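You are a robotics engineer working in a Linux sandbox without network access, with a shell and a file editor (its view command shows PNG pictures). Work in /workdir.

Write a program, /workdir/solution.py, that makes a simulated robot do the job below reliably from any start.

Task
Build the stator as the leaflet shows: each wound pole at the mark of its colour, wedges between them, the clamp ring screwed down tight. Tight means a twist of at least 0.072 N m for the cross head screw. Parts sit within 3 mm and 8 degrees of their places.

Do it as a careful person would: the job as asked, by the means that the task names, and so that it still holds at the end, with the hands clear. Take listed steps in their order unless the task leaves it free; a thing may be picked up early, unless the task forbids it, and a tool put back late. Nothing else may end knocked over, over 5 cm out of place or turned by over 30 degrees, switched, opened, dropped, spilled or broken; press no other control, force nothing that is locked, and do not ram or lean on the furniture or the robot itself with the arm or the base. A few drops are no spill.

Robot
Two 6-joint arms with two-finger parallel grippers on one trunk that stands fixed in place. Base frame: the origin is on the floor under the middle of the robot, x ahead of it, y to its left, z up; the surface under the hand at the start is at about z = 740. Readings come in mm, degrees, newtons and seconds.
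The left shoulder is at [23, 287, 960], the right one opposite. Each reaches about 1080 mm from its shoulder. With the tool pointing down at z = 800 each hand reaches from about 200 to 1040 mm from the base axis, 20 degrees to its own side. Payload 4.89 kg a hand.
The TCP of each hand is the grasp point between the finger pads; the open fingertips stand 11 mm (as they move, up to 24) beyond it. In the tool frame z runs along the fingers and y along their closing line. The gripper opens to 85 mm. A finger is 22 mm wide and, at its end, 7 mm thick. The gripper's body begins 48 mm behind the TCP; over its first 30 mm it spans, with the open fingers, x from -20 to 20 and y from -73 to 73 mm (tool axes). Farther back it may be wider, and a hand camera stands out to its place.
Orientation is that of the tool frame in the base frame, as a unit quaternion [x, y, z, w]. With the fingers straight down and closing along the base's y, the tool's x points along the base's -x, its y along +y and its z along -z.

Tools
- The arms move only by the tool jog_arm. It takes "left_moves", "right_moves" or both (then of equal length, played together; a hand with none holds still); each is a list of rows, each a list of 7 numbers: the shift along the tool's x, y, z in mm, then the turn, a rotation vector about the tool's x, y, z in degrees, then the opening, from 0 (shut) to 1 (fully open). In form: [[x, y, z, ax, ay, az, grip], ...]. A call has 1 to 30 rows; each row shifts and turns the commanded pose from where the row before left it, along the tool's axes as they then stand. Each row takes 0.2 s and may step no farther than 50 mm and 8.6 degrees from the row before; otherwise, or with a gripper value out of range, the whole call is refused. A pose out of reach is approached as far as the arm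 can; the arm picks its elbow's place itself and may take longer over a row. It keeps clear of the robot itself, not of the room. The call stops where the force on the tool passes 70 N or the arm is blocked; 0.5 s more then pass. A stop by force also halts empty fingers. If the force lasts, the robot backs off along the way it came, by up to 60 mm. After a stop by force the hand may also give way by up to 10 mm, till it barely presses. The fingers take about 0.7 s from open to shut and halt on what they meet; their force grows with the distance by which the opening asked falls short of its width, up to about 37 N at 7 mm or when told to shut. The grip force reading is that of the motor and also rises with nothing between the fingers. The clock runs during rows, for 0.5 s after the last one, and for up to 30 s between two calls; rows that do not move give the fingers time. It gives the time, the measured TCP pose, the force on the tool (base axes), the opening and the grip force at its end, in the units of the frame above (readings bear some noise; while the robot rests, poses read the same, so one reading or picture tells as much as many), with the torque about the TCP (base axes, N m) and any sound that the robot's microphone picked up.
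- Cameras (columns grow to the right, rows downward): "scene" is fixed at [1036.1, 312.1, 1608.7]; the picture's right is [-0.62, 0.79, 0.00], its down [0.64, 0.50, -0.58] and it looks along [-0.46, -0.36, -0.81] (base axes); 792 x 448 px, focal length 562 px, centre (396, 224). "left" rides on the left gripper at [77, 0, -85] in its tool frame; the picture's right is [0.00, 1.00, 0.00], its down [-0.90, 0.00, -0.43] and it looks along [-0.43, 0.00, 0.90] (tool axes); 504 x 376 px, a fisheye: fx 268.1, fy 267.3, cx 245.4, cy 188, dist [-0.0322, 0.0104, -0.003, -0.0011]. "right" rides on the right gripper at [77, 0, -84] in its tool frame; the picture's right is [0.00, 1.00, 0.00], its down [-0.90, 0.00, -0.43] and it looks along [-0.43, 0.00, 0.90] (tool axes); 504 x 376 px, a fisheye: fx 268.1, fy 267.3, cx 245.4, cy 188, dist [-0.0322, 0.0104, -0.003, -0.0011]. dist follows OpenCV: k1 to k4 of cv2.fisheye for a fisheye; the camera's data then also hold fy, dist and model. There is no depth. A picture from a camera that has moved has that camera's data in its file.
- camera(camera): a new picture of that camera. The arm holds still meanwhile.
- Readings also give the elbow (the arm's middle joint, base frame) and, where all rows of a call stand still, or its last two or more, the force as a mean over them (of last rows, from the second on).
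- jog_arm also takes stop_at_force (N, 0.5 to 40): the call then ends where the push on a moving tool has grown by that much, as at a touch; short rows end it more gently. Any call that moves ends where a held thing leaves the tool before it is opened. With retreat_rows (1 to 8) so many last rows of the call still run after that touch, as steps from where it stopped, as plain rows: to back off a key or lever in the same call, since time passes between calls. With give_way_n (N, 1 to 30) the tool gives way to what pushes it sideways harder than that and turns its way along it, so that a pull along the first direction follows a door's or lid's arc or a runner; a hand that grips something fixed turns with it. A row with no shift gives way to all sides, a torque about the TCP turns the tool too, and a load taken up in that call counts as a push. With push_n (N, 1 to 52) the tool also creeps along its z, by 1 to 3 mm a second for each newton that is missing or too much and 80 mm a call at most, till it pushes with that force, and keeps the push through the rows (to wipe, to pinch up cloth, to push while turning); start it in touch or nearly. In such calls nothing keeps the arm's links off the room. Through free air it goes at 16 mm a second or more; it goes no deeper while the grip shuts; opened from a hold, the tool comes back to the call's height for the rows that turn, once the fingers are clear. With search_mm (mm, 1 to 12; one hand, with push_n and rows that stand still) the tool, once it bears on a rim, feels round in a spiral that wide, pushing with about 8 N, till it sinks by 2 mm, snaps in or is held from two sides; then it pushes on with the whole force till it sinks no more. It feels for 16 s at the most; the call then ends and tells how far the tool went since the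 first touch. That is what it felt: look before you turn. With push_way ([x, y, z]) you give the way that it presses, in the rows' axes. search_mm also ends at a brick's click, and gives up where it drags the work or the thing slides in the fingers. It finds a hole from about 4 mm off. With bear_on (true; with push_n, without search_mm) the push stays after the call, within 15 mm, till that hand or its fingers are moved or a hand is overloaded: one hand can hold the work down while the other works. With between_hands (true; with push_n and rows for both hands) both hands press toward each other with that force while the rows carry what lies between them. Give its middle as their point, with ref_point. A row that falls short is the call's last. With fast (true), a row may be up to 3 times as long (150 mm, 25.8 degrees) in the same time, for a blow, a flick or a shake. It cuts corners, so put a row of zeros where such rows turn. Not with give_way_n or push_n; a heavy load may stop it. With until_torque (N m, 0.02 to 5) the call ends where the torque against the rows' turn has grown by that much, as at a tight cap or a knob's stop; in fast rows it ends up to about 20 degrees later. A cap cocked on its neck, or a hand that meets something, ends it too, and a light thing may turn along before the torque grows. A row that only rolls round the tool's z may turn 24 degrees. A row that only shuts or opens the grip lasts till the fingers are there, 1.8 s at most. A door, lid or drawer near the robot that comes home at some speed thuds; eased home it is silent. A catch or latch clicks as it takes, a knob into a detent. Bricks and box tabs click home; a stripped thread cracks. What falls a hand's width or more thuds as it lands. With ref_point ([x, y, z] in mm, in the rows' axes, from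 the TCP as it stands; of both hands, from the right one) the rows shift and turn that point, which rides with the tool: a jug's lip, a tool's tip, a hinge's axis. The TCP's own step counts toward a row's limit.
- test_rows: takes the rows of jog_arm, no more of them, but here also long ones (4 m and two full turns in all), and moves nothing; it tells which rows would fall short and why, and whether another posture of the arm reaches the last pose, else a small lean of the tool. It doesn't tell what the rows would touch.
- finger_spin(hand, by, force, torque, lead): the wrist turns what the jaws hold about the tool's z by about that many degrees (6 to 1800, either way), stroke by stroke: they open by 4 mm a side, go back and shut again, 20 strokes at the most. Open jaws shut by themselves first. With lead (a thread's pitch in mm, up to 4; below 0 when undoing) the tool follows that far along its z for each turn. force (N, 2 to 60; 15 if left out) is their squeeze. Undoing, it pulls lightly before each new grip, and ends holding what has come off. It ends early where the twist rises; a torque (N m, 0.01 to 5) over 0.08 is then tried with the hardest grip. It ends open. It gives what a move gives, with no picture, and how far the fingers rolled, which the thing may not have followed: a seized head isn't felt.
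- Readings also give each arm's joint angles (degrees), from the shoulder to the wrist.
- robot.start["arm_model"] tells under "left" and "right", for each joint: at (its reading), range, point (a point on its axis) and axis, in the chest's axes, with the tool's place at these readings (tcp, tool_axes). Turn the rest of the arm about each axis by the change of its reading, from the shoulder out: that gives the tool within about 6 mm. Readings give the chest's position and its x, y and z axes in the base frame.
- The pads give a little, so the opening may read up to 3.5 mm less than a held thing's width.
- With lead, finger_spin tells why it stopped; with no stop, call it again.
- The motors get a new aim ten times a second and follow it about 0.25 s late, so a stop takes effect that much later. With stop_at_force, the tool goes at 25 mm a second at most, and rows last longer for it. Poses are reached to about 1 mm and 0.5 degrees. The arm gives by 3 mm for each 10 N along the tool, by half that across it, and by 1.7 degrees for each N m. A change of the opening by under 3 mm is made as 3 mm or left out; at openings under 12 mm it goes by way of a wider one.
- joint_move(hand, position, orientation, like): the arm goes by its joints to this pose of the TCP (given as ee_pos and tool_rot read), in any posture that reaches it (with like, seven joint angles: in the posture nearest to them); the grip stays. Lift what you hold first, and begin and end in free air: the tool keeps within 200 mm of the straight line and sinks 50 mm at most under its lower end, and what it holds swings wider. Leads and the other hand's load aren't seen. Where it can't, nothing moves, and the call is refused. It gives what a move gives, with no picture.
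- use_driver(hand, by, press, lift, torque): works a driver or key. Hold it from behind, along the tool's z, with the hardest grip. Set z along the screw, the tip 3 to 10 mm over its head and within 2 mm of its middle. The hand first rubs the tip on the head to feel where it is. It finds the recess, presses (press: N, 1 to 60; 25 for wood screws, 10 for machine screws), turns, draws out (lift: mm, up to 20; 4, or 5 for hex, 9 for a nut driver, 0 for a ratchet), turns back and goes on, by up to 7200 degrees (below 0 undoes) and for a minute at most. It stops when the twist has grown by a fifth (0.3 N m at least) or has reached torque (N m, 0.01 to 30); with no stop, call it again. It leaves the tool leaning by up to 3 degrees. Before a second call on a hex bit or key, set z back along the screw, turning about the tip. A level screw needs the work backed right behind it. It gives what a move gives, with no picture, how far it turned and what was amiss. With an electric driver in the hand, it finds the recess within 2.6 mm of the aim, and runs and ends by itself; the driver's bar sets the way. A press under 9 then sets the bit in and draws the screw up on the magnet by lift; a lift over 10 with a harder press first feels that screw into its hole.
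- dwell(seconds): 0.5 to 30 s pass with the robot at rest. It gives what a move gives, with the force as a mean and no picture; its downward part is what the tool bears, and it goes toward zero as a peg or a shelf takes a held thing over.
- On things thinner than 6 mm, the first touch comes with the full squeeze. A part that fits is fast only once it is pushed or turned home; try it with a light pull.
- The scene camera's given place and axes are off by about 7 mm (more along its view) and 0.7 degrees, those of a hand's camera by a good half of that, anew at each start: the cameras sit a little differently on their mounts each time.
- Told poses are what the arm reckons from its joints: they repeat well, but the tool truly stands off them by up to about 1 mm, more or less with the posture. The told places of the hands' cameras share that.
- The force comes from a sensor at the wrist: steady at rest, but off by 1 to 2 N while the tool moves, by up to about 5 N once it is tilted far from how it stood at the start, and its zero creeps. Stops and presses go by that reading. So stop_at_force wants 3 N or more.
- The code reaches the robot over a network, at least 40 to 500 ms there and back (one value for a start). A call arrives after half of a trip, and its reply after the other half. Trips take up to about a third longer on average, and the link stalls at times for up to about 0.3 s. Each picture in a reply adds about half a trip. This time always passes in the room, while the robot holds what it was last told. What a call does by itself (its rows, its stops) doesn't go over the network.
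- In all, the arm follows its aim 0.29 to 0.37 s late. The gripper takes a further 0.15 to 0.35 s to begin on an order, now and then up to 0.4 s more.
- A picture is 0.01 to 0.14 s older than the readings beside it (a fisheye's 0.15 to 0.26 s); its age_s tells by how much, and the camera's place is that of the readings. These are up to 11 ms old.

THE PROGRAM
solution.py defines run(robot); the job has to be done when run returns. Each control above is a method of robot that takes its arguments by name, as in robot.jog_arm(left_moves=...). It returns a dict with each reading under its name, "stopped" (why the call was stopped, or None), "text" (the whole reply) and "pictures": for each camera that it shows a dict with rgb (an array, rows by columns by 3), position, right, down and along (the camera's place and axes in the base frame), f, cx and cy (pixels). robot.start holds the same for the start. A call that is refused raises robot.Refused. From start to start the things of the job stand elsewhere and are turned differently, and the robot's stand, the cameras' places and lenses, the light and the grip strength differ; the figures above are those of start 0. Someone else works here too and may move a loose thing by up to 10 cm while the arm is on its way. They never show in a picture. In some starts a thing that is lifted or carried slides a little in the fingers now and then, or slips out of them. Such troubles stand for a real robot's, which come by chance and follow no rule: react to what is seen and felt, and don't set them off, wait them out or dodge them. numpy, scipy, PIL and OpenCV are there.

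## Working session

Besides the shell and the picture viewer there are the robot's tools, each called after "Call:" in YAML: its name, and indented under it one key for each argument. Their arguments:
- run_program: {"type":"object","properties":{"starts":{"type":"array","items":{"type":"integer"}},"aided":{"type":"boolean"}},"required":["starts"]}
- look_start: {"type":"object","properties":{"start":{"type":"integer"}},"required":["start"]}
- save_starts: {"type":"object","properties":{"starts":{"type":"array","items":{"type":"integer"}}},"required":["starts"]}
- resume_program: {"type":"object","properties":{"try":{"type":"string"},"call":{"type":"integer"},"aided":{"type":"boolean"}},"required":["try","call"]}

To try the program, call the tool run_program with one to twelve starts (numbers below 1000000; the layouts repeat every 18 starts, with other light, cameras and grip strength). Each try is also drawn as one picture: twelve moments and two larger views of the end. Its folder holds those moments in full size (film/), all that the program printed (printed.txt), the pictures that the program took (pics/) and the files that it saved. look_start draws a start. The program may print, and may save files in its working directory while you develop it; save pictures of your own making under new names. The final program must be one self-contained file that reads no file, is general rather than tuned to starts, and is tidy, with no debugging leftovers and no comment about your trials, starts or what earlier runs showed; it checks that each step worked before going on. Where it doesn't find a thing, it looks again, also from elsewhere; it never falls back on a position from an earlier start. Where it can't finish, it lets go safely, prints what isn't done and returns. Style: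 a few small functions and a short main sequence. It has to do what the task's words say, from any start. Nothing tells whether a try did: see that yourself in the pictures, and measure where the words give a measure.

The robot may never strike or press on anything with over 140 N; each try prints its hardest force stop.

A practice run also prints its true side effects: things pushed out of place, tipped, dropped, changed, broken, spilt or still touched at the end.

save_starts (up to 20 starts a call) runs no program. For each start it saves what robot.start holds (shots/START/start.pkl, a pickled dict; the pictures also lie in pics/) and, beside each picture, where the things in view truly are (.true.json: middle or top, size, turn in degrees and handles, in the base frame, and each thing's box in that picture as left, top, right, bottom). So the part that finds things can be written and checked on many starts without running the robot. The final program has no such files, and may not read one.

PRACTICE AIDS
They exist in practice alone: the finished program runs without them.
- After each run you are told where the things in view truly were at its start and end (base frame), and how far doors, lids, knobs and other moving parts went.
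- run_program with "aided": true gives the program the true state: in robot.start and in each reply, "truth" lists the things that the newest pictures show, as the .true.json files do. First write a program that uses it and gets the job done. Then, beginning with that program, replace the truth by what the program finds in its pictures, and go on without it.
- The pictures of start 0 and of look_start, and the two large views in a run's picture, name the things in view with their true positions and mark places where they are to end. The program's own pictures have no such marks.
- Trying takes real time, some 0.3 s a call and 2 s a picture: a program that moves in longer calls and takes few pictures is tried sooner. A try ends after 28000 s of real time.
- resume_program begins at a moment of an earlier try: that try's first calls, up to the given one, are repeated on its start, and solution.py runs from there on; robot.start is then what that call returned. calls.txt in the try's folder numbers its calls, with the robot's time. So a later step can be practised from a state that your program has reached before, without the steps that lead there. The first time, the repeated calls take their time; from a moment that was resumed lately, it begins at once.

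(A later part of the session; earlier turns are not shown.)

```bash
cd /workdir; cat dev/src/80* dev/src/90*; cat dev/debug.py
```

```text
# ------------------------------------------------------------------ screwing

HEAD, EAR = 63.0, 53.0  # heights in the jig: a loose screw's head and the ring's ears
FREE_RUN = 1950  # how far a screw turns at least before it comes down on the ring
GRIP = DRIVER.grasps[0].after
Stroke = namedtuple("Stroke", "axis first turn")


@dataclass
class Screw:
    head: np.ndarray
    turned: float = 0.0
    holds: int = 0  # how many strokes in a row it has withstood


def driver_at(tip, axis, heading):
    return moved(axis @ pose(yaw=heading), tip)


def best_stroke(arm, head, relief):
    """The lean, first heading and turn of the longest stroke that the arm can make on a screw."""
    outward = np.degrees(np.arctan2(*(head - arm.base)[1::-1]))
    headings, strokes = np.arange(-200, 201, 5), []
    for lean in (0, 2, 4, 6, 8):
        axis = pose(yaw=outward, pitch=-lean)
        tools = [driver_at(head - 5 * UP, axis, heading) @ GRIP for heading in headings]
        free = [arm.reaches(T, 2) and arm.reaches(moved(T, 20 * UP), -3) and arm.clearance(T, relief, 32) > 5 for T in tools]
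        for turn in (195, 105):
            firsts = [headings[k] for k in range(turn // 5, len(free)) if all(free[k - turn // 5:k + 1])]
            if firsts:
                strokes.append((turn - 20 * lean, Stroke(axis, firsts[len(firsts) // 2], turn)))
    return max(strokes, key=lambda pair: pair[0], default=(0, None))[1]


def driver_plan(bench, heads):
    """The nearest arm that reaches all the screws with the driver, and how it takes the driver."""
    driver, relief = bench.driver, bench.relief(but=bench.driver)
    for arm in sorted(bench.arms, key=lambda arm: gap(arm.base, place(driver.pose))):
        takes = [plan for plan in (Plan(arm, grasp, driver.pose) for grasp in DRIVER.grasps)
                 if can_take(plan, driver, relief) and arm.reaches(moved(driver.pose @ plan.grasp.before, 90 * UP), 3)]
        if takes and all(best_stroke(arm, head, relief) for head in heads):
            return min(takes, key=lambda plan: np.abs(arm.posture(driver.pose @ plan.grasp.before)[0][4:]).sum())
    return None


def tip_of(arm):
    return place(arm.pose @ arm.held)


def set_tip(arm, head, stroke):
    """Lowers the driver onto a screw's head; tells whether it stands on it."""
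    over = head + 3 * UP
    arm.line(driver_at(over, stroke.axis, stroke.first) @ inv(arm.held))
    for _ in range(4):
        if gap(over, tip_of(arm)) > 0.6:
            arm.line(moved(arm.pose, over - tip_of(arm)))
    return arm.lower(tip_of(arm)[2] - TABLE - EAR + 4, 1.0, 3) and tip_of(arm)[2] > TABLE + EAR + 0.5


def turn_screw(arm, head, stroke, careful):
    """One stroke, which also rights the driver in the fingers; tells whether the screw held against it."""
    count, tip = int(np.ceil(stroke.turn / 8.15)), np.r_[head[:2], tip_of(arm)[2]]
    grip = apply(inv(arm.held), (0, 0, 6))
    askew = step_between(arm.held, inv(GRIP))[3:] * (1, 1, 0)
    helds = [arm.held @ pose(grip) @ nudges(np.r_[0, 0, 0, askew * k / count]) @ pose(-grip) for k in range(count + 1)]
    twists, size = [arm.read("torque")[2]], 2 if careful else count
    for first in range(0, count, size):
        tip[2], last = tip_of(arm)[2], min(first + size, count)
        poses = [driver_at(tip, stroke.axis, stroke.first - stroke.turn * k / count) @ inv(helds[k]) for k in range(first + 1, last + 1)]
        stopped = arm.play(poses, push_n=10, push_way=(-arm.held[:3, 2]).tolist(), until_torque=0.5)
        arm.held = helds[last]
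        twists.append(arm.read("torque")[2])
        if stopped or careful and twists[-1] - min(twists[-3:]) > 0.25:
            arm.line(arm.pose @ arm.held @ pose(yaw=8) @ inv(arm.held))
            return True
    return False


def swing_back(arm, head, stroke):
    """Lifts the tip off the screw and turns back to where a stroke begins."""
    arm.line(moved(arm.pose, (head[2] + 16 - tip_of(arm)[2]) * UP))
    axis_x = (inv(stroke.axis) @ arm.pose @ arm.held)[:2, 0]
    behind = (stroke.first - np.degrees(np.arctan2(*axis_x[::-1])) + 60) % 360 - 60
    headings = stroke.first - np.linspace(behind, 0, int(abs(behind) / 8) + 2)[1:]
    arm.play([driver_at(head + 12 * UP, stroke.axis, heading) @ inv(arm.held) for heading in headings])


def sits_well(arm):
    """Whether the driver's handle still lies near the middle of the pads."""
    across, _, height = apply(inv(arm.held), (0, 0, 6))
    return abs(across) < 10 and 160 < height < 186


def drive_screw(bench, arm, screw):
    """Turns a screw, stroke by stroke, till it has twice held against the driver or that needs a new grip."""
    relief, misses = bench.relief(but=arm.thing), 0
    stroke = best_stroke(arm, screw.head, relief)
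    arm.travel(driver_at(screw.head + 16 * UP, stroke.axis, stroke.first) @ inv(arm.held), relief)
    head = screw.head + seeming_shift(bench, see_held(arm))
    while screw.holds < 2 and sits_well(arm):
        if screw.turned > 3 * FREE_RUN or misses > 4:
            raise Failure("a screw does not get tight")
        if set_tip(arm, head, stroke):
            held = turn_screw(arm, head, stroke, screw.holds or screw.turned + stroke.turn > FREE_RUN)
            screw.holds, screw.turned, misses = screw.holds + 1 if held else 0, screw.turned + stroke.turn - 15, 0
        else:
            misses += 1
        swing_back(arm, head, stroke)
        see_held(arm)


def use_driver(bench, screws):
    """Takes the driver from its stand, works on the screws while it sits well, and puts it back."""
    driver = bench.driver
    plan = approach(bench, driver, lambda: driver_plan(bench, [screw.head for screw in screws]))
    arm = plan.arm
    take(driver, plan)
    see_held(arm)
    driver.pose[:2, 3] = tip_of(arm)[:2]
    if not sits_well(arm):
        raise Failure("the driver sits badly in the fingers")
    while screws and sits_well(arm):
        drive_screw(bench, arm, screws[0])
        if screws[0].holds == 2:
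            screws.pop(0)
    put_back(bench, arm)


def tighten_screws(bench):
    persist(bench, use_driver, [Screw(apply(bench.jig, polar(LUG_RADIUS, a, HEAD))) for a in LUG_ANGLES])


# ------------------------------------------------------------------ the job

def undone(bench):
    missing = [(kind.count - sum(thing.kind is kind for thing in bench.fixed), kind.name) for kind in PARTS]
    return [f"{name} ({count} to put in)" for count, name in missing if count] + ["screwing the ring down"]


def retire(bench, arm):
    """Sets down whatever the hand still holds, and draws the arm back."""
    try:
        if arm.thing:
            arm.lower(arm.pose[2, 3] - TABLE)
            release(arm)
        bench.park(arm)
    except Failure as failure:
        print(f"The {arm.name} arm stays where it is: {failure}.")


def run(robot):
    bench = Bench(robot)
    try:
        bench.explore()
        for kind, seats in steps():
            install(bench, kind, seats)
        tighten_screws(bench)
        print("The stator is built and its screws are tight.")
    except Failure as failure:
        print(f"Stopped, as {failure}. Not done: {', '.join(undone(bench))}.")
    for arm in bench.arms:
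        retire(bench, arm)


# ================================================================== DEBUG
import pickle as _pk, sys as _sys, os as _os, traceback as _tb
_D = dict(shots=0, calls=0, t=0, truth=None)
def _r(x, n=1): return np.round(np.asarray(x, float), n).tolist()
def _who(depth=2):
    f = _sys._getframe(depth); names = []
    while f and len(names) < 2:
        n = f.f_code.co_name
        if not n.startswith(('_', '<')) and n not in ('play', 'line'): names.append(n)
        f = f.f_back
    return '/'.join(names[::-1])
def _log(*a):
    with open('log.txt', 'a') as f: print(f"[{_D['calls']} {_D['t']:.0f}s]", *a, file=f)
def _watch(r, n):
    arm = _D.get('arms', {}).get(n); T = pose(r[n + '_ee_pos']); T[:3, :3] = Rotation.from_quat(r[n + '_tool_rot']).as_matrix()
    if arm is None or arm.thing is None or not r.get('truth') or arm.opening: _D['held'] = None; return
    k = arm.thing.kind; L = [t for t in r['truth'] if k.name.split()[-1] in t['name'] and k.name.split()[0] in t['name']]
    h = _D.get('held'); c = apply(arm.held, (k.shape.points.min(0) + k.shape.points.max(0)) / 2) if h is None else h[0]
    if not L: return
    t = min(L, key=lambda t: norm(apply(inv(T), t['centre']) - c)); d = apply(inv(T), t['centre']) - c
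    if h is None:
        if norm(d) < 25: _D['held'] = (c + d, t['tilt'])
    elif k is not DRIVER and (2.5 < norm(d) < 25 or r[n + '_gripper_width'] < 3):
        _log('SLID', k.name, _who(3), 'tool', _r(d), 'base', _r(T[:3, :3] @ d), 'tilt', h[1], '->', t['tilt'], 'at', t['centre'], 'w', r[n + '_gripper_width']); _D['held'] = (c + d, t['tilt'])
_ainit = Arm.__init__
def _ainit2(s, robot, name): _ainit(s, robot, name); _D.setdefault('arms', {})[name] = s
Arm.__init__ = _ainit2
_see = see_held
def see_held(arm):
    old = arm.held; v = _see(arm); d = step_between(old, arm.held)
    if arm.thing.kind is DRIVER: _log('TIP', _r(place(arm.held)), 'axis', _r(step_between(inv(GRIP), arm.held)[3:5]), 'pad', _r(apply(inv(arm.held), (0, 0, 6))))
    elif abs(d[2]) > 2 or norm(d[3:]) > 2.5: _log('NOTE seen slid', arm.thing.kind.name, _r(d))
    return v
_turn = turn_screw
def turn_screw(arm, head, stroke, careful):
    a = tip_of(arm); r = _turn(arm, head, stroke, careful)
    t = min([t for t in _D['truth'] or [] if 'screw' in t['name']], key=lambda t: gap(t['centre'], head), default=None)
    _log('STROKE', 'tip', _r(a - head), '->', _r(tip_of(arm) - head), 'held' if r else '', t and gap(t['centre'], head) < 9 and (t['yaw'], t['foot_top_z'], _r(np.array(t['centre'][:2]) - head[:2])))
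    return r
class _Robot:
    def __init__(s, robot): s.robot = robot; s.start = robot.start; s.Refused = robot.Refused
    def __getattr__(s, name):
        def call(**kw):
            r = getattr(s.robot, name)(**kw); _D['calls'] += 1; _D['t'] = r.get('time', _D['t'])
            if r.get('truth'): _D['truth'] = r['truth']
            if name != 'camera':
                n = 'left' if 'left_moves' in kw else 'right'; rows = kw.get(n + '_moves', [])
                opts = {k: v for k, v in kw.items() if k in ('push_n', 'search_mm', 'stop_at_force', 'until_torque')}
                extra = {k: v for k, v in r.items() if not k.startswith(('left', 'right', 'chest', 'text', 'time', 'truth', 'pictures', 'stopped', 'arm_model', 'stops so'))}
                with open('moves.pk', 'ab') as f: _pk.dump(dict(who=_who(), name=name, kw=kw, call=_D['calls'], r={k: v for k, v in r.items() if k not in ('pictures', 'arm_model')}), f)
                _watch(r, n)
                _log('  mv', _who(), n[0], len(rows), opts or '', r[n + '_ee_pos'], 'F', r[n + '_contact_force'], 'Mz', r[n + '_torque'][2], 'w', r[n + '_gripper_width'], (r['stopped'] or '')[:110], extra or '')
            else: _D['pic'] = r['pictures'][kw['camera']]
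            return r
        return call
_look = Arm.look
def _look2(self):
    v = _look(self); v.n = _D['shots']; _D['shots'] += 1
    p = dict(_D['pic']); p.update(tag=_who(), hand=self.name, T=self.pose, width=self.width, truth=_D['truth'], mount=self.mount, n=v.n, call=_D['calls'])
    with open('shots.pk', 'ab') as f: _pk.dump(p, f)
    return v
Arm.look = _look2
_fit = fit
def _true_near(T, shape):
    c = apply(T, (shape.points.min(0) + shape.points.max(0)) / 2)
    L = [t for t in _D['truth'] or [] if norm(np.array(t['centre']) - c) < 22]
    t = min(L, key=lambda t: norm(np.array(t['centre']) - c), default=None)
    return '' if t is None else f"| true {t['name'][:9]} d{_r(np.array(t['centre']) - c)} yaw {t['yaw']} tilt {t['tilt']} z {t['foot_top_z']}"
def fit(shape, T, views, spans, pivot=None, grain=1.0):
    R, s = _fit(shape, T, views, spans, pivot, grain); who = _who()
    if 'calibrate' not in who:
        P = pose(place(T)) if pivot is None else pivot
        d = step_between(np.eye(4), inv(P) @ R @ inv(T) @ P); s0 = rating([v.scorer(shape, T) for v in views], T[None])[0]
        name = next((k.name for k in (*PARTS, JIG, DRIVER, LEAFLET) if k.shape is shape), 'driver' if shape is DRIVER_MARKS else '')
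        if 'locate' not in who or s > 0.3 or spans[0] < 20: _log('FIT', who, name, 'pic', [v.n for v in views], f'{s0:.2f}->{s:.2f}', 'd', _r(d), 'at', _r(place(R)), round(float(np.degrees(np.arctan2(R[1, 0], R[0, 0])))), _true_near(R, shape) if 'sightings' not in who else '')
        if 'sightings' not in who:
          with open('fits.pk', 'ab') as f: _pk.dump(dict(who=who, name=name, pics=[v.n for v in views], T=T, R=R, s=s, s0=s0, spans=spans, pivot=pivot, edges=shape.edges, spots=shape.spots, boxes=shape.boxes, mount=views[0].arm.mount), f)
    return R, s
_calibrate = calibrate
def calibrate(views, jig):
    jig = _calibrate(views, jig)
    _log('CAL', _r(place(jig)), _r(np.degrees(np.arctan2(jig[1, 0], jig[0, 0])), 2), {a.name: _r(step_between(np.eye(4), a.mount), 2) for a in {v.arm for v in views}})
    return jig
_choose = choose_plan
def choose_plan(bench, thing, seats):
    p = _choose(bench, thing, seats)
    _log('PLAN', thing.kind.name, _r(place(thing.pose), 0), p and (p.arm.name, p.grasp.cost, _r(place(p.goal), 0), _r(p.arm.posture(thing.pose @ p.grasp.before)[0], 0)))
    return p
_finit = Failure.__init__
def _finit2(s, *a): _finit(s, *a); _log('FAILURE', *a)
Failure.__init__ = _finit2
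_KINDS = {k.name: k for k in (*PARTS, JIG, DRIVER, LEAFLET)}
def _checkpoint(bench, tag):
    st = dict(jig=bench.jig, fixed=[(t.kind.name, t.pose) for t in bench.fixed], loose=[(t.kind.name, t.pose) for t in bench.loose], layers={0: bench.chart.layer(0)},
              arms=[(a.mount, a.opening) for a in bench.arms], surveys=bench.surveys, D={k: _D[k] for k in ('calls', 'shots')})
    _pk.dump(st, open(f"state{_D['calls']}.pkl", 'wb')); _log('STATE', tag)
_bring = bring
def bring(bench, seats, kind):
    _checkpoint(bench, kind.name); return _bring(bench, seats, kind)
_press = press_home
def press_home(arm, thing):
    _press(arm, thing); c = thing.kind.shape.middle(thing.pose)
    t = min([t for t in _D['truth'] or [] if thing.kind.name.split()[-1] in t['name']], key=lambda t: norm(t['centre'] - c), default=None)
    _log('SEAT', thing.kind.name, t and norm(t['centre'] - c) < 20 and (_r(t['centre'] - c), t['tilt'], t['foot_top_z']))
_tighten = tighten_screws
def tighten_screws(bench):
    _checkpoint(bench, 'driver')
    if not _os.path.exists('/workdir/dev/NODRIVER'): return _tighten(bench)
_RESUME = None
if _RESUME:
    def _explore(bench):
        st = _pk.load(open(_RESUME, 'rb')); bench.jig = st['jig']; bench.surveys = st['surveys']; _D.update(st['D'])
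        bench.fixed, bench.loose = ([Thing(_KINDS[n], T) for n, T in st[k]] for k in ('fixed', 'loose'))
        bench.driver = [t for t in bench.fixed if t.kind is DRIVER][0]; bench.chart = Chart([]); bench.chart.layers = st['layers']
        for a, (m, o) in zip(bench.arms, st['arms']): a.mount, a.opening = m, o
    Bench.explore = _explore
    _install = install
    def install(bench, kind, seats):
        _install(bench, kind, [s for s in seats if not any(t.kind is kind and norm(place(t.pose) - place(bench.jig @ s[0])) < 5 for t in bench.fixed)])
_run = run
def run(robot):
    try: _run(_Robot(robot))
    except Exception: _log(_tb.format_exc()); raise
    import resource; _log('END', resource.getrusage(0).ru_maxrss // 1024, 'MB')
```

```bash
cd /workdir; ls runs | tail -20; ls runs/028_start13; grep -n "STATE driver" runs/028_start13/log.txt; awk '/STATE driver/{f=1} f' runs/028_start13/log.txt | cut -c1-230 | head -40
```

```text
026_start2
026_start5
027_start0
027_start10
027_start11
027_start12
027_start13
027_start14
027_start15
027_start3
027_start6
027_start7
027_start8
027_start9
028_start13
028_start14
028_start15
028_start2
028_start6
028_start9
calls.txt
film
film.png
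fits.pk
log.txt
moves.pk
pics
printed.txt
shots.pk
solution.py
state158.pkl
state178.pkl
state203.pkl
state224.pkl
state244.pkl
state264.pkl
state292.pkl
state313.pkl
state333.pkl
state353.pkl
state36.pkl
state377.pkl
state401.pkl
state424.pkl
state446.pkl
state467.pkl
state488.pkl
state509.pkl
state532.pkl
state58.pkl
784:[532 926s] STATE driver
[532 926s] STATE driver
[533 927s]   mv fingers/jog r 1  [725.4, -75.3, 856.9] F [0.0, 0.3, -0.5] Mz 0.03 w 59.6  
[534 929s]   mv travel/jog r 2  [725.1, -75.6, 930.4] F [0.2, 0.1, -0.5] Mz 0.01 w 59.6  
[535 931s]   mv travel/jog r 9  [907.7, -183.8, 961.1] F [-2.6, -3.3, 0.7] Mz 0.29 w 59.6  
[536 931s] FIT approach/locate driver pic [78] 0.43->0.48 d [-1.6, 0.5, 0.0, 0.0, 0.0, 0.0] at [948.4, -176.6, 746.0] 0 
[537 933s]   mv take/jog r 1  [923.5, -181.4, 943.5] F [-2.5, -3.8, 0.8] Mz 0.34 w 59.6  
[538 935s]   mv take/jog r 9 {'stop_at_force': 5} [941.5, -178.1, 924.5] F [-2.4, -3.2, 0.7] Mz 0.29 w 59.6  
[539 936s]   mv settle/jog r 1  [940.0, -177.8, 925.8] F [-1.9, -3.8, 0.7] Mz 0.35 w 59.6  
[540 938s]   mv fingers/jog r 1  [940.0, -177.8, 925.6] F [-2.3, -4.2, 0.5] Mz 0.38 w 32.0  
[541 941s]   mv take/jog r 8  [940.5, -177.8, 1005.3] F [-2.0, -4.0, -0.2] Mz 0.36 w 32.0  
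[542 941s] FIT see_held/see_held driver pic [79] 0.40->0.58 d [-1.7, 0.9, 0.3, 0.5, -0.5, -0.0] at [947.6, -173.8, 826.0] 0 
[542 941s] FIT see_held/see_held driver pic [79] 0.56->0.58 d [-1.6, -0.0, 0.3, -0.0, -0.5, 0.0] at [947.7, -173.8, 826.0] 0 
[542 941s] TIP [116.9, 2.4, 136.2] axis [0.5, -0.2] pad [-2.4, -1.3, 175.0]
[543 946s]   mv travel/jog r 19  [730.4, -81.0, 999.1] F [1.6, 0.8, -3.1] Mz 0.22 w 32.0  
[544 946s] FIT see_held/see_held driver pic [80] 0.61->0.65 d [0.2, -0.6, -0.1, 0.4, -0.3, 0.0] at [724.4, -76.6, 819.6] 122 
[544 946s] FIT see_held/see_held driver pic [80] 0.62->0.65 d [0.2, 0.0, -0.1, 0.0, -0.2, 0.0] at [724.5, -76.7, 819.6] 122 
[544 946s] TIP [116.2, 2.8, 136.9] axis [0.9, -0.4] pad [-2.7, -0.6, 175.1]
[544 946s] FIT drive_screw/seeming_shift clamp ring pic [80] 0.53->0.56 d [1.5, -0.2, -0.0, 0.0, 0.0, 0.0] at [661.2, -114.8, 788.0] 0 | true clamp rin d[7.8, 13.3, 0.0] yaw -60.0 tilt 0 z [788.0, 798.0]
[545 948s]   mv set_tip/jog r 1  [731.4, -81.3, 985.1] F [1.2, 0.4, -2.1] Mz 0.18 w 32.0  
[546 950s]   mv lower/jog r 17 {'stop_at_force': 3} [730.7, -81.4, 980.8] F [0.7, 0.8, -0.8] Mz 0.23 w 32.0 stopped in row 8 (right hand): the force on the tool changed by as much as was asked; the commanded pose now l 
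[547 957s]   mv turn_screw/jog r 24 {'push_n': 10, 'until_torque': 0.5} [723.3, -71.4, 979.3] F [-5.5, -3.6, 9.9] Mz 0.25 w 32.0  
[547 957s] STROKE tip [-1.4, -0.1, -1.7] -> [-1.4, -1.8, -3.2]  (26.0, [784.0, 802.0], [-0.8, -0.6])
[548 958s]   mv swing_back/jog r 1  [723.1, -70.7, 994.0] F [-2.7, -1.5, -0.8] Mz 0.3 w 32.0  
[549 964s]   mv swing_back/jog r 25  [731.9, -81.1, 994.6] F [1.6, 1.4, -2.6] Mz 0.27 w 32.0  
[550 964s] FIT see_held/see_held driver pic [81] 0.55->0.60 d [-0.6, 0.4, -0.2, 0.0, 0.2, -0.0] at [726.1, -76.7, 815.1] 123 
[550 964s] FIT see_held/see_held driver pic [81] 0.58->0.61 d [-0.6, -0.0, -0.2, 0.0, 0.2, -0.0] at [726.0, -76.8, 815.1] 123 
[550 964s] TIP [118.5, 0.8, 135.1] axis [0.1, 0.3] pad [-2.1, -0.9, 175.2]
[551 966s]   mv set_tip/jog r 1  [731.4, -80.0, 985.5] F [1.0, 0.9, -2.2] Mz 0.2 w 32.0  
[552 966s]   mv set_tip/jog r 1  [730.7, -80.4, 985.3] F [1.1, 0.8, -2.6] Mz 0.2 w 32.0  
[553 969s]   mv lower/jog r 17 {'stop_at_force': 3} [729.9, -79.8, 980.9] F [0.4, 1.4, -1.2] Mz 0.2 w 32.0 stopped in row 7 (right hand): the force on the tool changed by as much as was asked; the commanded pose now l 
[554 976s]   mv turn_screw/jog r 24 {'push_n': 10, 'until_torque': 0.5} [724.4, -72.1, 979.5] F [-5.4, -1.9, 9.5] Mz 0.3 w 32.0  
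[554 976s] STROKE tip [-0.6, 0.8, -1.7] -> [-0.8, -2.7, -3.1]  (-153.0, [784.0, 802.0], [-0.8, -0.6])
[555 977s]   mv swing_back/jog r 1  [724.0, -71.9, 994.1] F [-2.7, -0.8, -1.2] Mz 0.27 w 32.0  
[556 982s]   mv swing_back/jog r 25  [731.7, -81.6, 995.0] F [1.1, 1.3, -2.7] Mz 0.22 w 32.0  
[557 982s] FIT see_held/see_held driver pic [82] 0.21->0.52 d [-1.5, -1.2, -2.3, 0.2, 0.0, 0.0] at [728.3, -77.4, 813.1] 123 
[557 982s] FIT see_held/see_held driver pic [82] 0.22->0.57 d [2.3, 0.0, -3.7, 0.1, 2.5, -0.0] at [730.3, -80.0, 812.1] 123 
[557 982s] TIP [123.8, 0.2, 134.6] axis [0.1, 2.5] pad [-5.1, -0.2, 178.4]
[558 984s]   mv set_tip/jog r 1  [732.8, -82.9, 987.8] F [0.9, 0.7, -2.8] Mz 0.19 w 32.0  
[559 985s]   mv set_tip/jog r 1  [732.3, -84.7, 988.8] F [1.0, 1.0, -2.6] Mz 0.2 w 32.0  
[560 986s]   mv set_tip/jog r 1  [731.3, -84.2, 988.6] F [1.2, 0.8, -2.8] Mz 0.2 w 32.0  
```

```bash
cd /workdir; awk '/STATE driver/{f=1} f' runs/028_start13/log.txt | grep -v "  mv" | cut -c1-230 | head -120
```

```text
[532 926s] STATE driver
[536 931s] FIT approach/locate driver pic [78] 0.43->0.48 d [-1.6, 0.5, 0.0, 0.0, 0.0, 0.0] at [948.4, -176.6, 746.0] 0 
[542 941s] FIT see_held/see_held driver pic [79] 0.40->0.58 d [-1.7, 0.9, 0.3, 0.5, -0.5, -0.0] at [947.6, -173.8, 826.0] 0 
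[542 941s] FIT see_held/see_held driver pic [79] 0.56->0.58 d [-1.6, -0.0, 0.3, -0.0, -0.5, 0.0] at [947.7, -173.8, 826.0] 0 
[542 941s] TIP [116.9, 2.4, 136.2] axis [0.5, -0.2] pad [-2.4, -1.3, 175.0]
[544 946s] FIT see_held/see_held driver pic [80] 0.61->0.65 d [0.2, -0.6, -0.1, 0.4, -0.3, 0.0] at [724.4, -76.6, 819.6] 122 
[544 946s] FIT see_held/see_held driver pic [80] 0.62->0.65 d [0.2, 0.0, -0.1, 0.0, -0.2, 0.0] at [724.5, -76.7, 819.6] 122 
[544 946s] TIP [116.2, 2.8, 136.9] axis [0.9, -0.4] pad [-2.7, -0.6, 175.1]
[544 946s] FIT drive_screw/seeming_shift clamp ring pic [80] 0.53->0.56 d [1.5, -0.2, -0.0, 0.0, 0.0, 0.0] at [661.2, -114.8, 788.0] 0 | true clamp rin d[7.8, 13.3, 0.0] yaw -60.0 tilt 0 z [788.0, 798.0]
[547 957s] STROKE tip [-1.4, -0.1, -1.7] -> [-1.4, -1.8, -3.2]  (26.0, [784.0, 802.0], [-0.8, -0.6])
[550 964s] FIT see_held/see_held driver pic [81] 0.55->0.60 d [-0.6, 0.4, -0.2, 0.0, 0.2, -0.0] at [726.1, -76.7, 815.1] 123 
[550 964s] FIT see_held/see_held driver pic [81] 0.58->0.61 d [-0.6, -0.0, -0.2, 0.0, 0.2, -0.0] at [726.0, -76.8, 815.1] 123 
[550 964s] TIP [118.5, 0.8, 135.1] axis [0.1, 0.3] pad [-2.1, -0.9, 175.2]
[554 976s] STROKE tip [-0.6, 0.8, -1.7] -> [-0.8, -2.7, -3.1]  (-153.0, [784.0, 802.0], [-0.8, -0.6])
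[557 982s] FIT see_held/see_held driver pic [82] 0.21->0.52 d [-1.5, -1.2, -2.3, 0.2, 0.0, 0.0] at [728.3, -77.4, 813.1] 123 
[557 982s] FIT see_held/see_held driver pic [82] 0.22->0.57 d [2.3, 0.0, -3.7, 0.1, 2.5, -0.0] at [730.3, -80.0, 812.1] 123 
[557 982s] TIP [123.8, 0.2, 134.6] axis [0.1, 2.5] pad [-5.1, -0.2, 178.4]
[562 996s] STROKE tip [-0.9, -0.2, -0.9] -> [-0.8, -4.2, -3.9]  (30.0, [784.0, 802.0], [-0.8, -0.6])
[565 1002s] FIT see_held/see_held driver pic [83] 0.32->0.62 d [-2.2, 1.5, -0.6, 0.1, 0.7, -0.0] at [728.5, -81.0, 814.4] 123 
[565 1002s] FIT see_held/see_held driver pic [83] 0.35->0.62 d [-2.2, 0.0, -0.6, 0.0, 0.7, -0.0] at [728.5, -81.0, 814.4] 123 
[565 1002s] TIP [121.6, 0.2, 137.4] axis [-0.2, 0.7] pad [-2.8, -1.2, 179.0]
[568 1013s] STROKE tip [-1.3, 0.4, -3.0] -> [0.5, -3.2, -4.1]  (-153.0, [783.0, 801.0], [-0.8, -0.6])
[571 1020s] FIT see_held/see_held driver pic [84] 0.49->0.59 d [-0.9, 0.7, -0.1, -0.1, 1.2, 0.0] at [729.0, -78.8, 815.3] 122 
[571 1020s] FIT see_held/see_held driver pic [84] 0.51->0.60 d [2.2, -0.0, -1.1, -0.0, 3.5, 0.0] at [731.6, -81.4, 814.8] 122 
[571 1020s] TIP [126.2, 0.8, 133.6] axis [-0.5, 3.5] pad [-5.4, -2.4, 179.4]
[575 1032s] STROKE tip [0.0, -0.4, -1.5] -> [0.7, -5.1, -4.6]  (27.0, [783.0, 801.0], [-0.8, -0.6])
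[578 1040s] FIT see_held/see_held driver pic [85] 0.17->0.37 d [-1.1, -2.3, -2.4, 0.5, -1.7, 0.0] at [725.5, -74.8, 812.3] 122 
[578 1040s] FIT see_held/see_held driver pic [85] 0.19->0.63 d [-3.0, -0.0, -3.6, 0.0, 0.8, 0.0] at [731.8, -81.9, 811.2] 122 
[578 1040s] TIP [124.5, -0.2, 140.0] axis [0.2, 0.8] pad [-3.0, 0.5, 182.9]
[583 1054s] STROKE tip [-1.2, 0.3, -3.1] -> [-1.0, -4.3, -5.0]  (-154.0, [782.0, 800.0], [-0.8, -0.6])
[586 1061s] FIT see_held/see_held driver pic [86] 0.19->0.60 d [-0.6, 1.6, -1.2, 0.3, 0.9, 0.0] at [727.4, -81.9, 814.6] 122 
[586 1061s] FIT see_held/see_held driver pic [86] 0.25->0.60 d [-0.6, -0.0, -1.2, -0.0, 0.9, 0.0] at [727.4, -81.7, 814.6] 122 
[586 1061s] TIP [126.0, 1.3, 140.1] axis [0.2, 1.0] pad [-2.3, -0.9, 184.0]
[589 1073s] STROKE tip [-2.2, 0.2, -4.5] -> [0.1, -5.0, -6.2]  (28.0, [782.0, 800.0], [-0.8, -0.6])
[592 1079s] FIT see_held/see_held driver pic [87] 0.42->0.62 d [-0.4, 0.2, 0.0, 0.3, 1.6, 0.0] at [730.1, -80.7, 815.1] 122 
[592 1079s] FIT see_held/see_held driver pic [87] 0.44->0.62 d [-0.4, 0.0, 0.0, -0.0, 1.6, -0.0] at [730.1, -80.7, 815.1] 122 
[592 1079s] TIP [127.5, 1.4, 138.3] axis [0.1, 1.7] pad [-2.1, -1.0, 183.8]
[595 1092s] STROKE tip [-0.8, -0.0, -4.3] -> [-0.6, -5.2, -5.7]  (-155.0, [782.0, 800.0], [-0.8, -0.6])
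[598 1098s] FIT see_held/see_held driver pic [88] 0.23->0.60 d [-1.2, 0.3, -1.4, 0.6, 1.5, -0.0] at [727.7, -81.6, 814.5] 122 
[598 1098s] FIT see_held/see_held driver pic [88] 0.26->0.60 d [-1.2, -0.0, -1.4, -0.0, 1.5, 0.0] at [727.7, -81.6, 814.5] 122 
[598 1098s] TIP [128.8, 2.2, 138.8] axis [0.3, 1.5] pad [-1.1, -1.0, 185.0]
[602 1111s] STROKE tip [-1.2, -0.1, -5.5] -> [0.3, -3.8, -7.0]  (25.0, [781.0, 799.0], [-0.8, -0.6])
[605 1118s] FIT see_held/see_held driver pic [89] 0.46->0.62 d [0.3, -0.1, 0.1, 0.1, 1.4, 0.0] at [730.2, -80.5, 815.8] 122 
[605 1118s] FIT see_held/see_held driver pic [89] 0.46->0.62 d [0.3, 0.0, 0.1, -0.0, 1.4, 0.0] at [730.2, -80.5, 815.8] 122 
[605 1118s] TIP [128.1, 0.5, 139.1] axis [-0.2, 1.4] pad [-1.6, -1.0, 184.7]
[610 1132s] STROKE tip [-0.7, 0.5, -5.1] -> [0.4, -5.7, -6.7]  (-154.0, [781.0, 799.0], [-0.8, -0.6])
[613 1139s] FIT see_held/see_held driver pic [90] 0.43->0.62 d [-0.4, -0.3, -0.3, 0.5, 1.7, 0.0] at [729.6, -81.5, 815.2] 122 
[613 1139s] FIT see_held/see_held driver pic [90] 0.45->0.61 d [-1.3, 0.0, -0.1, -0.0, 1.4, 0.0] at [729.6, -81.5, 815.4] 122 
[613 1139s] TIP [128.8, 1.7, 138.6] axis [0.3, 1.7] pad [-1.5, -0.6, 184.8]
[627 1158s] STROKE tip [-0.7, -0.0, -4.9] -> [-1.7, 1.5, -6.8]  (25.0, [781.0, 799.0], [-0.8, -0.6])
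[630 1164s] FIT see_held/see_held driver pic [91] 0.19->0.35 d [-2.4, -1.0, -2.4, 0.3, -0.0, -0.0] at [729.4, -76.7, 812.9] 123 
[630 1164s] FIT see_held/see_held driver pic [91] 0.21->0.56 d [1.6, 0.0, -5.3, -0.1, 0.8, -0.0] at [728.6, -75.4, 810.1] 123 
[630 1164s] TIP [129.1, -0.4, 145.4] axis [0.0, 0.8] pad [-3.4, 0.1, 190.0]
[632 1169s] FIT see_held/see_held driver pic [92] 0.37->0.56 d [-1.8, 0.8, -0.4, -0.0, -0.9, 0.0] at [948.1, -174.2, 829.5] 0 
[632 1169s] FIT see_held/see_held driver pic [92] 0.36->0.58 d [6.6, 0.0, -4.1, 0.0, 6.2, 0.0] at [934.2, -176.6, 827.6] 0 
[632 1169s] TIP [140.2, 0.2, 138.3] axis [-0.6, 7.0] pad [-11.0, -2.1, 192.4]
[636 1174s] FIT see_held/see_held driver pic [93] 0.50->0.56 d [-1.1, 0.2, 0.6, -0.1, -0.6, -0.0] at [949.2, -172.9, 831.9] 0 
[636 1174s] FIT see_held/see_held driver pic [93] 0.50->0.57 d [1.6, 0.0, 0.1, -0.0, 1.7, -0.0] at [944.8, -173.9, 831.3] 0 
[636 1174s] TIP [142.6, -0.1, 135.3] axis [-0.9, 8.6] pad [-12.8, -2.5, 192.0]
[644 1189s] FIT approach/locate driver pic [94] 0.08->0.14 d [11.9, 2.4, 0.0, 0.0, 0.0, -0.0] at [959.5, -171.3, 746.0] 0 
[644 1189s] FAILURE the driver is not where it was
[660 1219s] FIT sightings/locate driver pic [95] 0.01->0.07 d [12.4, 2.8, 0.0, 0.0, 0.0, 0.0] at [1130.4, -121.2, 746.0] 0 
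[660 1219s] FIT sightings/locate driver pic [98, 95] 0.06->0.14 d [-11.8, 9.4, 0.0, 0.0, 0.0, 0.0] at [1058.2, -114.6, 746.0] 0 
[660 1219s] FIT sightings/locate driver pic [95] 0.02->0.09 d [-8.2, 0.2, 0.0, 0.0, 0.0, 0.0] at [1085.8, -135.8, 746.0] 0 
[660 1219s] FIT sightings/locate driver pic [98, 95] 0.04->0.06 d [5.0, -6.3, 0.0, 0.0, 0.0, 0.0] at [955.0, -150.3, 746.0] 0 
[663 1226s] FIT approach/locate driver pic [101] 0.08->0.16 d [14.3, 4.1, 0.0, 0.0, 0.0, -0.0] at [961.9, -169.7, 746.0] 0 
[663 1226s] FAILURE the driver is not where it was
[679 1256s] FIT sightings/locate driver pic [105, 103] 0.06->0.10 d [4.6, -9.4, 0.0, 0.0, 0.0, 0.0] at [934.6, -217.4, 746.0] 0 
[679 1256s] FIT sightings/locate driver pic [105, 103] 0.05->0.14 d [5.8, -4.9, 0.0, 0.0, 0.0, 0.0] at [871.8, -232.9, 746.0] 0 
[682 1264s] FIT approach/locate driver pic [108] 0.06->0.15 d [16.8, 6.9, 0.0, 0.0, 0.0, -0.0] at [964.4, -166.9, 746.0] 0 
[682 1264s] FAILURE the driver is not where it was
[698 1296s] FIT sightings/locate driver pic [112, 109] 0.01->0.07 d [-9.4, 10.1, 0.0, 0.0, 0.0, 0.0] at [884.6, -149.9, 746.0] 0 
[698 1296s] FIT sightings/locate driver pic [109] 0.01->0.07 d [11.9, 3.3, 0.0, 0.0, 0.0, 0.0] at [1129.9, -136.7, 746.0] 0 
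[698 1296s] FIT sightings/locate driver pic [112, 109] 0.08->0.11 d [5.5, 2.8, 0.0, 0.0, 0.0, 0.0] at [1063.5, -145.2, 746.0] 0 
[701 1304s] FIT approach/locate driver pic [115] 0.06->0.15 d [14.9, 7.2, 0.0, 0.0, 0.0, -0.0] at [962.5, -166.6, 746.0] 0 
[701 1304s] FAILURE the driver is not where it was
[717 1335s] FIT sightings/locate driver pic [116] 0.02->0.07 d [8.8, -1.0, 0.0, 0.0, 0.0, 0.0] at [1126.8, -121.0, 746.0] 0 
[717 1335s] FIT sightings/locate driver pic [119, 116] 0.09->0.13 d [-10.5, 3.0, 0.0, 0.0, 0.0, 0.0] at [1055.5, -113.0, 746.0] 0 
[717 1335s] FIT sightings/locate driver pic [116] 0.00->0.11 d [-10.4, -3.2, 0.0, 0.0, 0.0, 0.0] at [1083.6, -135.2, 746.0] 0 
[717 1335s] FIT sightings/locate driver pic [116] 0.02->0.09 d [11.1, 8.1, 0.0, 0.0, 0.0, 0.0] at [1061.1, -131.9, 746.0] 0 
[720 1342s] FIT approach/locate driver pic [122] 0.08->0.16 d [14.6, 3.1, 0.0, 0.0, 0.0, -0.0] at [962.1, -170.7, 746.0] 0 
[720 1342s] FAILURE the driver is not where it was
[736 1372s] FIT sightings/locate driver pic [126, 124] 0.03->0.07 d [2.2, 3.2, 0.0, 0.0, 0.0, 0.0] at [928.2, -204.8, 746.0] 0 
[736 1372s] FIT sightings/locate driver pic [126, 124] 0.03->0.15 d [9.4, -5.2, 0.0, 0.0, 0.0, 0.0] at [871.4, -233.2, 746.0] 0 
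[736 1372s] FIT sightings/locate driver pic [126, 123] 0.04->0.09 d [-5.7, -9.6, 0.0, 0.0, 0.0, 0.0] at [1028.3, -73.6, 746.0] 0 
[739 1379s] FIT approach/locate driver pic [129] 0.05->0.14 d [17.1, 6.1, 0.0, 0.0, 0.0, -0.0] at [964.7, -167.6, 746.0] 0 
[739 1379s] FAILURE the driver is not where it was
[755 1410s] FIT sightings/locate driver pic [133, 130] 0.02->0.07 d [1.7, 8.3, 0.0, 0.0, 0.0, 0.0] at [895.7, -151.7, 746.0] 0 
[755 1410s] FIT sightings/locate driver pic [130] 0.03->0.05 d [8.9, -4.7, 0.0, 0.0, 0.0, 0.0] at [1126.9, -148.7, 746.0] 0 
[755 1410s] FIT sightings/locate driver pic [133, 130] 0.05->0.12 d [7.2, 10.2, 0.0, 0.0, 0.0, 0.0] at [1057.2, -137.8, 746.0] 0 
[758 1418s] FIT approach/locate driver pic [136] 0.07->0.11 d [10.7, -0.2, 0.0, 0.0, 0.0, -0.0] at [958.3, -174.0, 746.0] 0 
[758 1418s] FAILURE the driver is not where it was
[774 1448s] FIT sightings/locate driver pic [137] 0.03->0.08 d [7.3, 9.1, 0.0, 0.0, 0.0, 0.0] at [1125.3, -110.9, 746.0] 0 
[774 1448s] FIT sightings/locate driver pic [140, 137] 0.04->0.13 d [-14.5, -1.6, 0.0, 0.0, 0.0, 0.0] at [1059.5, -117.6, 746.0] 0 
[774 1448s] FIT sightings/locate driver pic [137] 0.05->0.10 d [-11.7, 7.2, 0.0, 0.0, 0.0, 0.0] at [1078.3, -132.8, 746.0] 0 
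[774 1448s] FIT sightings/locate driver pic [140, 137] 0.02->0.11 d [8.0, 14.7, 0.0, 0.0, 0.0, 0.0] at [1058.0, -121.3, 746.0] 0 
[777 1455s] FIT approach/locate driver pic [143] 0.07->0.11 d [13.5, 4.3, 0.0, 0.0, 0.0, -0.0] at [961.1, -169.5, 746.0] 0 
[777 1455s] FAILURE the driver is not where it was
[793 1483s] FIT sightings/locate driver pic [147, 145] 0.05->0.09 d [6.4, -12.9, 0.0, 0.0, 0.0, 0.0] at [936.4, -216.9, 746.0] 0 
[793 1483s] FIT sightings/locate driver pic [147, 145] 0.05->0.13 d [2.9, -8.0, 0.0, 0.0, 0.0, 0.0] at [872.9, -232.0, 746.0] 0 
[796 1491s] FIT approach/locate driver pic [150] 0.04->0.14 d [17.1, 6.1, 0.0, 0.0, 0.0, -0.0] at [964.7, -167.7, 746.0] 0 
[796 1491s] FAILURE the driver is not where it was
[812 1522s] FIT sightings/locate driver pic [154, 151] 0.00->0.07 d [-4.7, 12.2, 0.0, 0.0, 0.0, 0.0] at [889.3, -147.8, 746.0] 0 
[812 1522s] FIT sightings/locate driver pic [154, 151] 0.07->0.12 d [2.1, 5.6, 0.0, 0.0, 0.0, 0.0] at [1060.1, -142.4, 746.0] 0 
[812 1522s] FIT sightings/locate driver pic [151] 0.01->0.05 d [11.3, -6.1, 0.0, 0.0, 0.0, 0.0] at [1129.3, -146.1, 746.0] 0 
[815 1530s] FIT approach/locate driver pic [157] 0.05->0.15 d [12.4, 3.8, 0.0, 0.0, 0.0, -0.0] at [960.0, -170.0, 746.0] 0 
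[815 1530s] FAILURE the driver is not where it was
[831 1559s] FIT sightings/locate driver pic [158] 0.01->0.07 d [11.4, 1.8, 0.0, 0.0, 0.0, 0.0] at [1129.4, -122.2, 746.0] 0 
[831 1559s] FIT sightings/locate driver pic [161, 158] 0.08->0.13 d [-11.1, 11.7, 0.0, 0.0, 0.0, 0.0] at [1054.9, -112.3, 746.0] 0 
[831 1559s] FIT sightings/locate driver pic [158] 0.05->0.09 d [-5.9, 0.8, 0.0, 0.0, 0.0, 0.0] at [1084.1, -135.2, 746.0] 0 
[831 1559s] FIT sightings/locate driver pic [161, 158] 0.03->0.06 d [5.3, -4.7, 0.0, 0.0, 0.0, 0.0] at [955.3, -152.7, 746.0] 0 
[834 1566s] FIT approach/locate driver pic [164] 0.09->0.15 d [15.7, 5.2, 0.0, 0.0, 0.0, -0.0] at [963.3, -168.6, 746.0] 0 
[834 1566s] FAILURE the driver is not where it was
[850 1595s] FIT sightings/locate driver pic [168, 166] 0.05->0.09 d [4.2, -8.3, 0.0, 0.0, 0.0, 0.0] at [934.2, -216.3, 746.0] 0 
[850 1595s] FIT sightings/locate driver pic [168, 166] 0.04->0.14 d [4.1, -7.9, 0.0, 0.0, 0.0, 0.0] at [870.1, -231.9, 746.0] 0 
[850 1595s] FIT sightings/locate driver pic [168, 165] 0.05->0.10 d [-7.0, -9.1, 0.0, 0.0, 0.0, 0.0] at [1023.0, -69.1, 746.0] 0 
[853 1602s] FIT approach/locate driver pic [171] 0.06->0.14 d [14.6, 4.9, 0.0, 0.0, 0.0, -0.0] at [962.2, -168.9, 746.0] 0 
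[853 1602s] FAILURE the driver is not where it was
[869 1634s] FIT sightings/locate driver pic [175, 172] -0.00->0.08 d [-7.9, 10.2, 0.0, 0.0, 0.0, 0.0] at [886.1, -149.8, 746.0] 0 
[869 1634s] FIT sightings/locate driver pic [172] 0.01->0.06 d [12.1, -0.2, 0.0, 0.0, 0.0, 0.0] at [1130.1, -140.2, 746.0] 0 
```

```bash
cd /workdir; awk '/^\[613 /{f=1} /^\[645 /{f=0} f' runs/028_start13/log.txt | cut -c1-250; ls runs/028_start13/pics | sed -n '88,100p'; cat dev/mont.py; cat dev/runs.py
```

```text
[613 1139s] FIT see_held/see_held driver pic [90] 0.43->0.62 d [-0.4, -0.3, -0.3, 0.5, 1.7, 0.0] at [729.6, -81.5, 815.2] 122 
[613 1139s] FIT see_held/see_held driver pic [90] 0.45->0.61 d [-1.3, 0.0, -0.1, -0.0, 1.4, 0.0] at [729.6, -81.5, 815.4] 122 
[613 1139s] TIP [128.8, 1.7, 138.6] axis [0.3, 1.7] pad [-1.5, -0.6, 184.8]
[614 1140s]   mv set_tip/jog r 1  [730.5, -80.7, 995.7] F [1.1, 0.8, -2.8] Mz 0.2 w 32.0  
[615 1143s]   mv lower/jog r 18 {'stop_at_force': 3} [730.0, -80.7, 987.2] F [0.8, 1.5, -2.8] Mz 0.23 w 32.0 stopped in row 11 (right hand): the force on the tool changed by as much as was asked; the commanded pose now  
[616 1144s]   mv turn_screw/jog r 2 {'push_n': 10, 'until_torque': 0.5} [729.9, -81.8, 985.5] F [-0.5, 0.7, 13.8] Mz 0.16 w 32.0  
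[617 1145s]   mv turn_screw/jog r 2 {'push_n': 10, 'until_torque': 0.5} [728.4, -82.0, 985.6] F [-0.9, 0.9, 10.0] Mz 0.11 w 32.0  
[618 1146s]   mv turn_screw/jog r 2 {'push_n': 10, 'until_torque': 0.5} [726.4, -81.6, 985.7] F [-1.7, -0.5, 6.7] Mz 0.03 w 32.0  
[619 1148s]   mv turn_screw/jog r 3 {'push_n': 10, 'until_torque': 0.5} [724.7, -82.6, 985.8] F [-0.9, -0.7, 9.3] Mz 0.11 w 32.0  
[620 1149s]   mv turn_screw/jog r 2 {'push_n': 10, 'until_torque': 0.5} [723.3, -80.9, 985.5] F [-1.1, -1.9, 8.3] Mz 0.15 w 32.0  
[621 1150s]   mv turn_screw/jog r 2 {'push_n': 10, 'until_torque': 0.5} [722.6, -80.5, 985.5] F [-1.5, -3.2, 9.2] Mz 0.22 w 32.0  
[622 1151s]   mv turn_screw/jog r 2 {'push_n': 10, 'until_torque': 0.5} [721.6, -78.8, 985.5] F [-2.1, -4.8, 8.8] Mz 0.24 w 32.0  
[623 1152s]   mv turn_screw/jog r 2 {'push_n': 10, 'until_torque': 0.5} [721.2, -77.8, 985.5] F [-1.2, -6.3, 8.3] Mz 0.36 w 32.0  
[624 1154s]   mv turn_screw/jog r 2 {'push_n': 10, 'until_torque': 0.5} [720.7, -75.4, 985.4] F [-2.5, -7.2, 10.6] Mz 0.36 w 32.0  
[625 1155s]   mv turn_screw/jog r 2 {'push_n': 10, 'until_torque': 0.5} [721.3, -74.2, 985.4] F [-4.0, -6.3, 9.7] Mz 0.31 w 32.0  
[626 1156s]   mv turn_screw/jog r 2 {'push_n': 10, 'until_torque': 0.5} [722.6, -72.3, 985.3] F [-4.9, -5.4, 8.3] Mz 0.31 w 32.0  
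[627 1158s]   mv turn_screw/jog r 3 {'push_n': 10, 'until_torque': 0.5} [723.4, -71.0, 985.4] F [-6.4, -4.4, 9.5] Mz 0.31 w 32.0  
[627 1158s] STROKE tip [-0.7, -0.0, -4.9] -> [-1.7, 1.5, -6.8]  (25.0, [781.0, 799.0], [-0.8, -0.6])
[628 1158s]   mv swing_back/jog r 1  [724.3, -70.5, 1003.8] F [-2.7, -1.0, -1.1] Mz 0.28 w 32.0  
[629 1164s]   mv swing_back/jog r 25  [731.2, -80.2, 1004.5] F [0.6, 1.3, -2.7] Mz 0.18 w 32.0  
[630 1164s] FIT see_held/see_held driver pic [91] 0.19->0.35 d [-2.4, -1.0, -2.4, 0.3, -0.0, -0.0] at [729.4, -76.7, 812.9] 123 
[630 1164s] FIT see_held/see_held driver pic [91] 0.21->0.56 d [1.6, 0.0, -5.3, -0.1, 0.8, -0.0] at [728.6, -75.4, 810.1] 123 
[630 1164s] TIP [129.1, -0.4, 145.4] axis [0.0, 0.8] pad [-3.4, 0.1, 190.0]
[631 1169s]   mv travel/jog r 19  [939.8, -174.6, 1024.4] F [-2.0, -3.0, -0.4] Mz 0.26 w 32.0  
[632 1169s] FIT see_held/see_held driver pic [92] 0.37->0.56 d [-1.8, 0.8, -0.4, -0.0, -0.9, 0.0] at [948.1, -174.2, 829.5] 0 
[632 1169s] FIT see_held/see_held driver pic [92] 0.36->0.58 d [6.6, 0.0, -4.1, 0.0, 6.2, 0.0] at [934.2, -176.6, 827.6] 0 
[632 1169s] TIP [140.2, 0.2, 138.3] axis [-0.6, 7.0] pad [-11.0, -2.1, 192.4]
[633 1171s]   mv set_in/jog r 1  [932.1, -176.4, 1001.4] F [-2.7, -4.2, 0.2] Mz 0.4 w 32.0  
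[634 1173s]   mv lower/jog r 30 {'stop_at_force': 4} [932.5, -176.4, 993.9] F [-2.2, -4.1, 1.7] Mz 0.43 w 32.0 stopped in row 7 (right hand): the force on the tool changed by as much as was asked; the commanded pose now l 
[635 1174s]   mv set_in/jog r 4  [932.7, -176.4, 1027.5] F [-2.6, -4.2, -0.6] Mz 0.4 w 32.0  
[636 1174s] FIT see_held/see_held driver pic [93] 0.50->0.56 d [-1.1, 0.2, 0.6, -0.1, -0.6, -0.0] at [949.2, -172.9, 831.9] 0 
[636 1174s] FIT see_held/see_held driver pic [93] 0.50->0.57 d [1.6, 0.0, 0.1, -0.0, 1.7, -0.0] at [944.8, -173.9, 831.3] 0 
[636 1174s] TIP [142.6, -0.1, 135.3] axis [-0.9, 8.6] pad [-12.8, -2.5, 192.0]
[637 1176s]   mv set_in/jog r 2  [930.4, -177.6, 1000.1] F [-3.0, -4.2, -0.4] Mz 0.43 w 32.0  
[638 1183s]   mv lower/jog r 30 {'stop_at_force': 4} [929.1, -177.5, 940.5] F [-1.3, -3.0, 0.6] Mz 0.41 w 32.0  
[639 1184s]   mv lower/jog r 1 {'stop_at_force': 4} [929.4, -177.4, 938.6] F [-0.5, -4.3, 0.9] Mz 0.5 w 32.0  
[640 1185s]   mv fingers/jog r 1  [928.0, -177.6, 938.5] F [-2.6, -4.6, 0.5] Mz 0.48 w 59.9  
[641 1186s]   mv release/jog r 2  [928.4, -177.8, 963.4] F [-2.3, -4.2, -0.4] Mz 0.43 w 59.9  
[642 1188s]   mv release/jog r 2  [909.1, -180.8, 978.8] F [-2.4, -4.8, -0.1] Mz 0.49 w 59.9  
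[643 1189s]   mv travel/jog r 2  [905.9, -181.1, 961.8] F [-2.0, -3.8, 0.0] Mz 0.35 w 59.9  
[644 1189s] FIT approach/locate driver pic [94] 0.08->0.14 d [11.9, 2.4, 0.0, 0.0, 0.0, -0.0] at [959.5, -171.3, 746.0] 0 
[644 1189s] FAILURE the driver is not where it was
1060_right.png
1062_right.json
1062_right.png
108_right.json
108_right.png
113_right.json
113_right.png
117_right.json
117_right.png
122_right.json
122_right.png
126_right.json
126_right.png
import sys
from PIL import Image
def mont(files,out,scale=1,cols=2,crop=None):
    ims=[Image.open(f).convert('RGB') for f in files]
    if crop: ims=[i.crop(crop) for i in ims]
    ims=[i.resize((int(i.width*scale),int(i.height*scale)),Image.LANCZOS) for i in ims]
    w=max(i.width for i in ims);h=max(i.height for i in ims)
    W=Image.new('RGB',(w*cols,h*((len(ims)+cols-1)//cols)))
    for n,i in enumerate(ims): W.paste(i,((n%cols)*w,(n//cols)*h))
    W.save(out)
if __name__=='__main__':
    mont(sys.argv[4:],sys.argv[1],float(sys.argv[2]),int(sys.argv[3]))
import pickle,glob
def stream(path):
    out=[]
    with open(path,'rb') as f:
        while True:
            try: out.append(pickle.load(f))
            except EOFError: return out
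def rundir(n): return sorted(glob.glob(f'/workdir/runs/{n}*'))[0]
def shots(n): return {p['n']:p for p in stream(rundir(n)+'/shots.pk')}
def fits(n): return stream(rundir(n)+'/fits.pk')
def view(S,p,mount=None):
    import lib
    a=lib.FakeArm(); a.mount=p['mount'] if mount is None else mount; a.name=p['hand']
    return lib.views(S,[p],{p['hand']:a})[0]
```

```bash
cd /workdir; P=runs/028_start13/pics; python3 dev/mont.py /tmp/m.png 1.5 2 $P/630_right.png $P/632_right.png $P/636_right.png $P/644_right.png; ls runs/028_start13/film; tail -30 runs/028_start13/printed.txt | cut -c1-200
```

```text
00_0s.png
01_46s.png
02_134s.png
03_192s.png
04_325s.png
05_453s.png
06_691s.png
07_946s.png
08_1171s.png
09_1375s.png
10_1691s.png
11_1898s.png
Looking again: the red pole does not go in.
Looking again: the blue pole slipped out of the fingers.
Looking again: the driver is not where it was.
Looking again: the driver is not where it was.
Looking again: the driver is not where it was.
Looking again: the driver is not where it was.
Looking again: the driver is not where it was.
Looking again: the driver is not where it was.
Looking again: the driver is not where it was.
Looking again: the driver is not where it was.
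Looking again: the driver is not where it was.
Looking again: the driver is not where it was.
Looking again: the driver is not where it was.
Looking again: the driver is not where it was.
Looking again: the driver is not where it was.
Looking again: the driver is not where it was.
Looking again: the driver is not where it was.
Looking again: the driver is not where it was.
Looking again: the driver is not where it was.
Looking again: the driver is not where it was.
Looking again: the driver is not where it was.
Stopped, as too many tries failed. Not done: screwing the ring down.Traceback (most recent call last):
  File "/workdir/dev/mont.py", line 12, in <module>
    mont(sys.argv[4:],sys.argv[1],float(sys.argv[2]),int(sys.argv[3]))
    ~~~~^^^^^^^^^^^^^^^^^^^^^^^^^^^^^^^^^^^^^^^^^^^^^^^^^^^^^^^^^^^^^^
  File "/workdir/dev/mont.py", line 4, in mont
    ims=[Image.open(f).convert('RGB') for f in files]
         ~~~~~~~~~~^^^
    fp = builtins.open(filename, "rb")
FileNotFoundError: [Errno 2] No such file or directory: 'runs/028_start13/pics/630_right.png'
```

View /tmp/m.png

```text
The path /tmp/m.png does not exist. Please provide a valid path.
```

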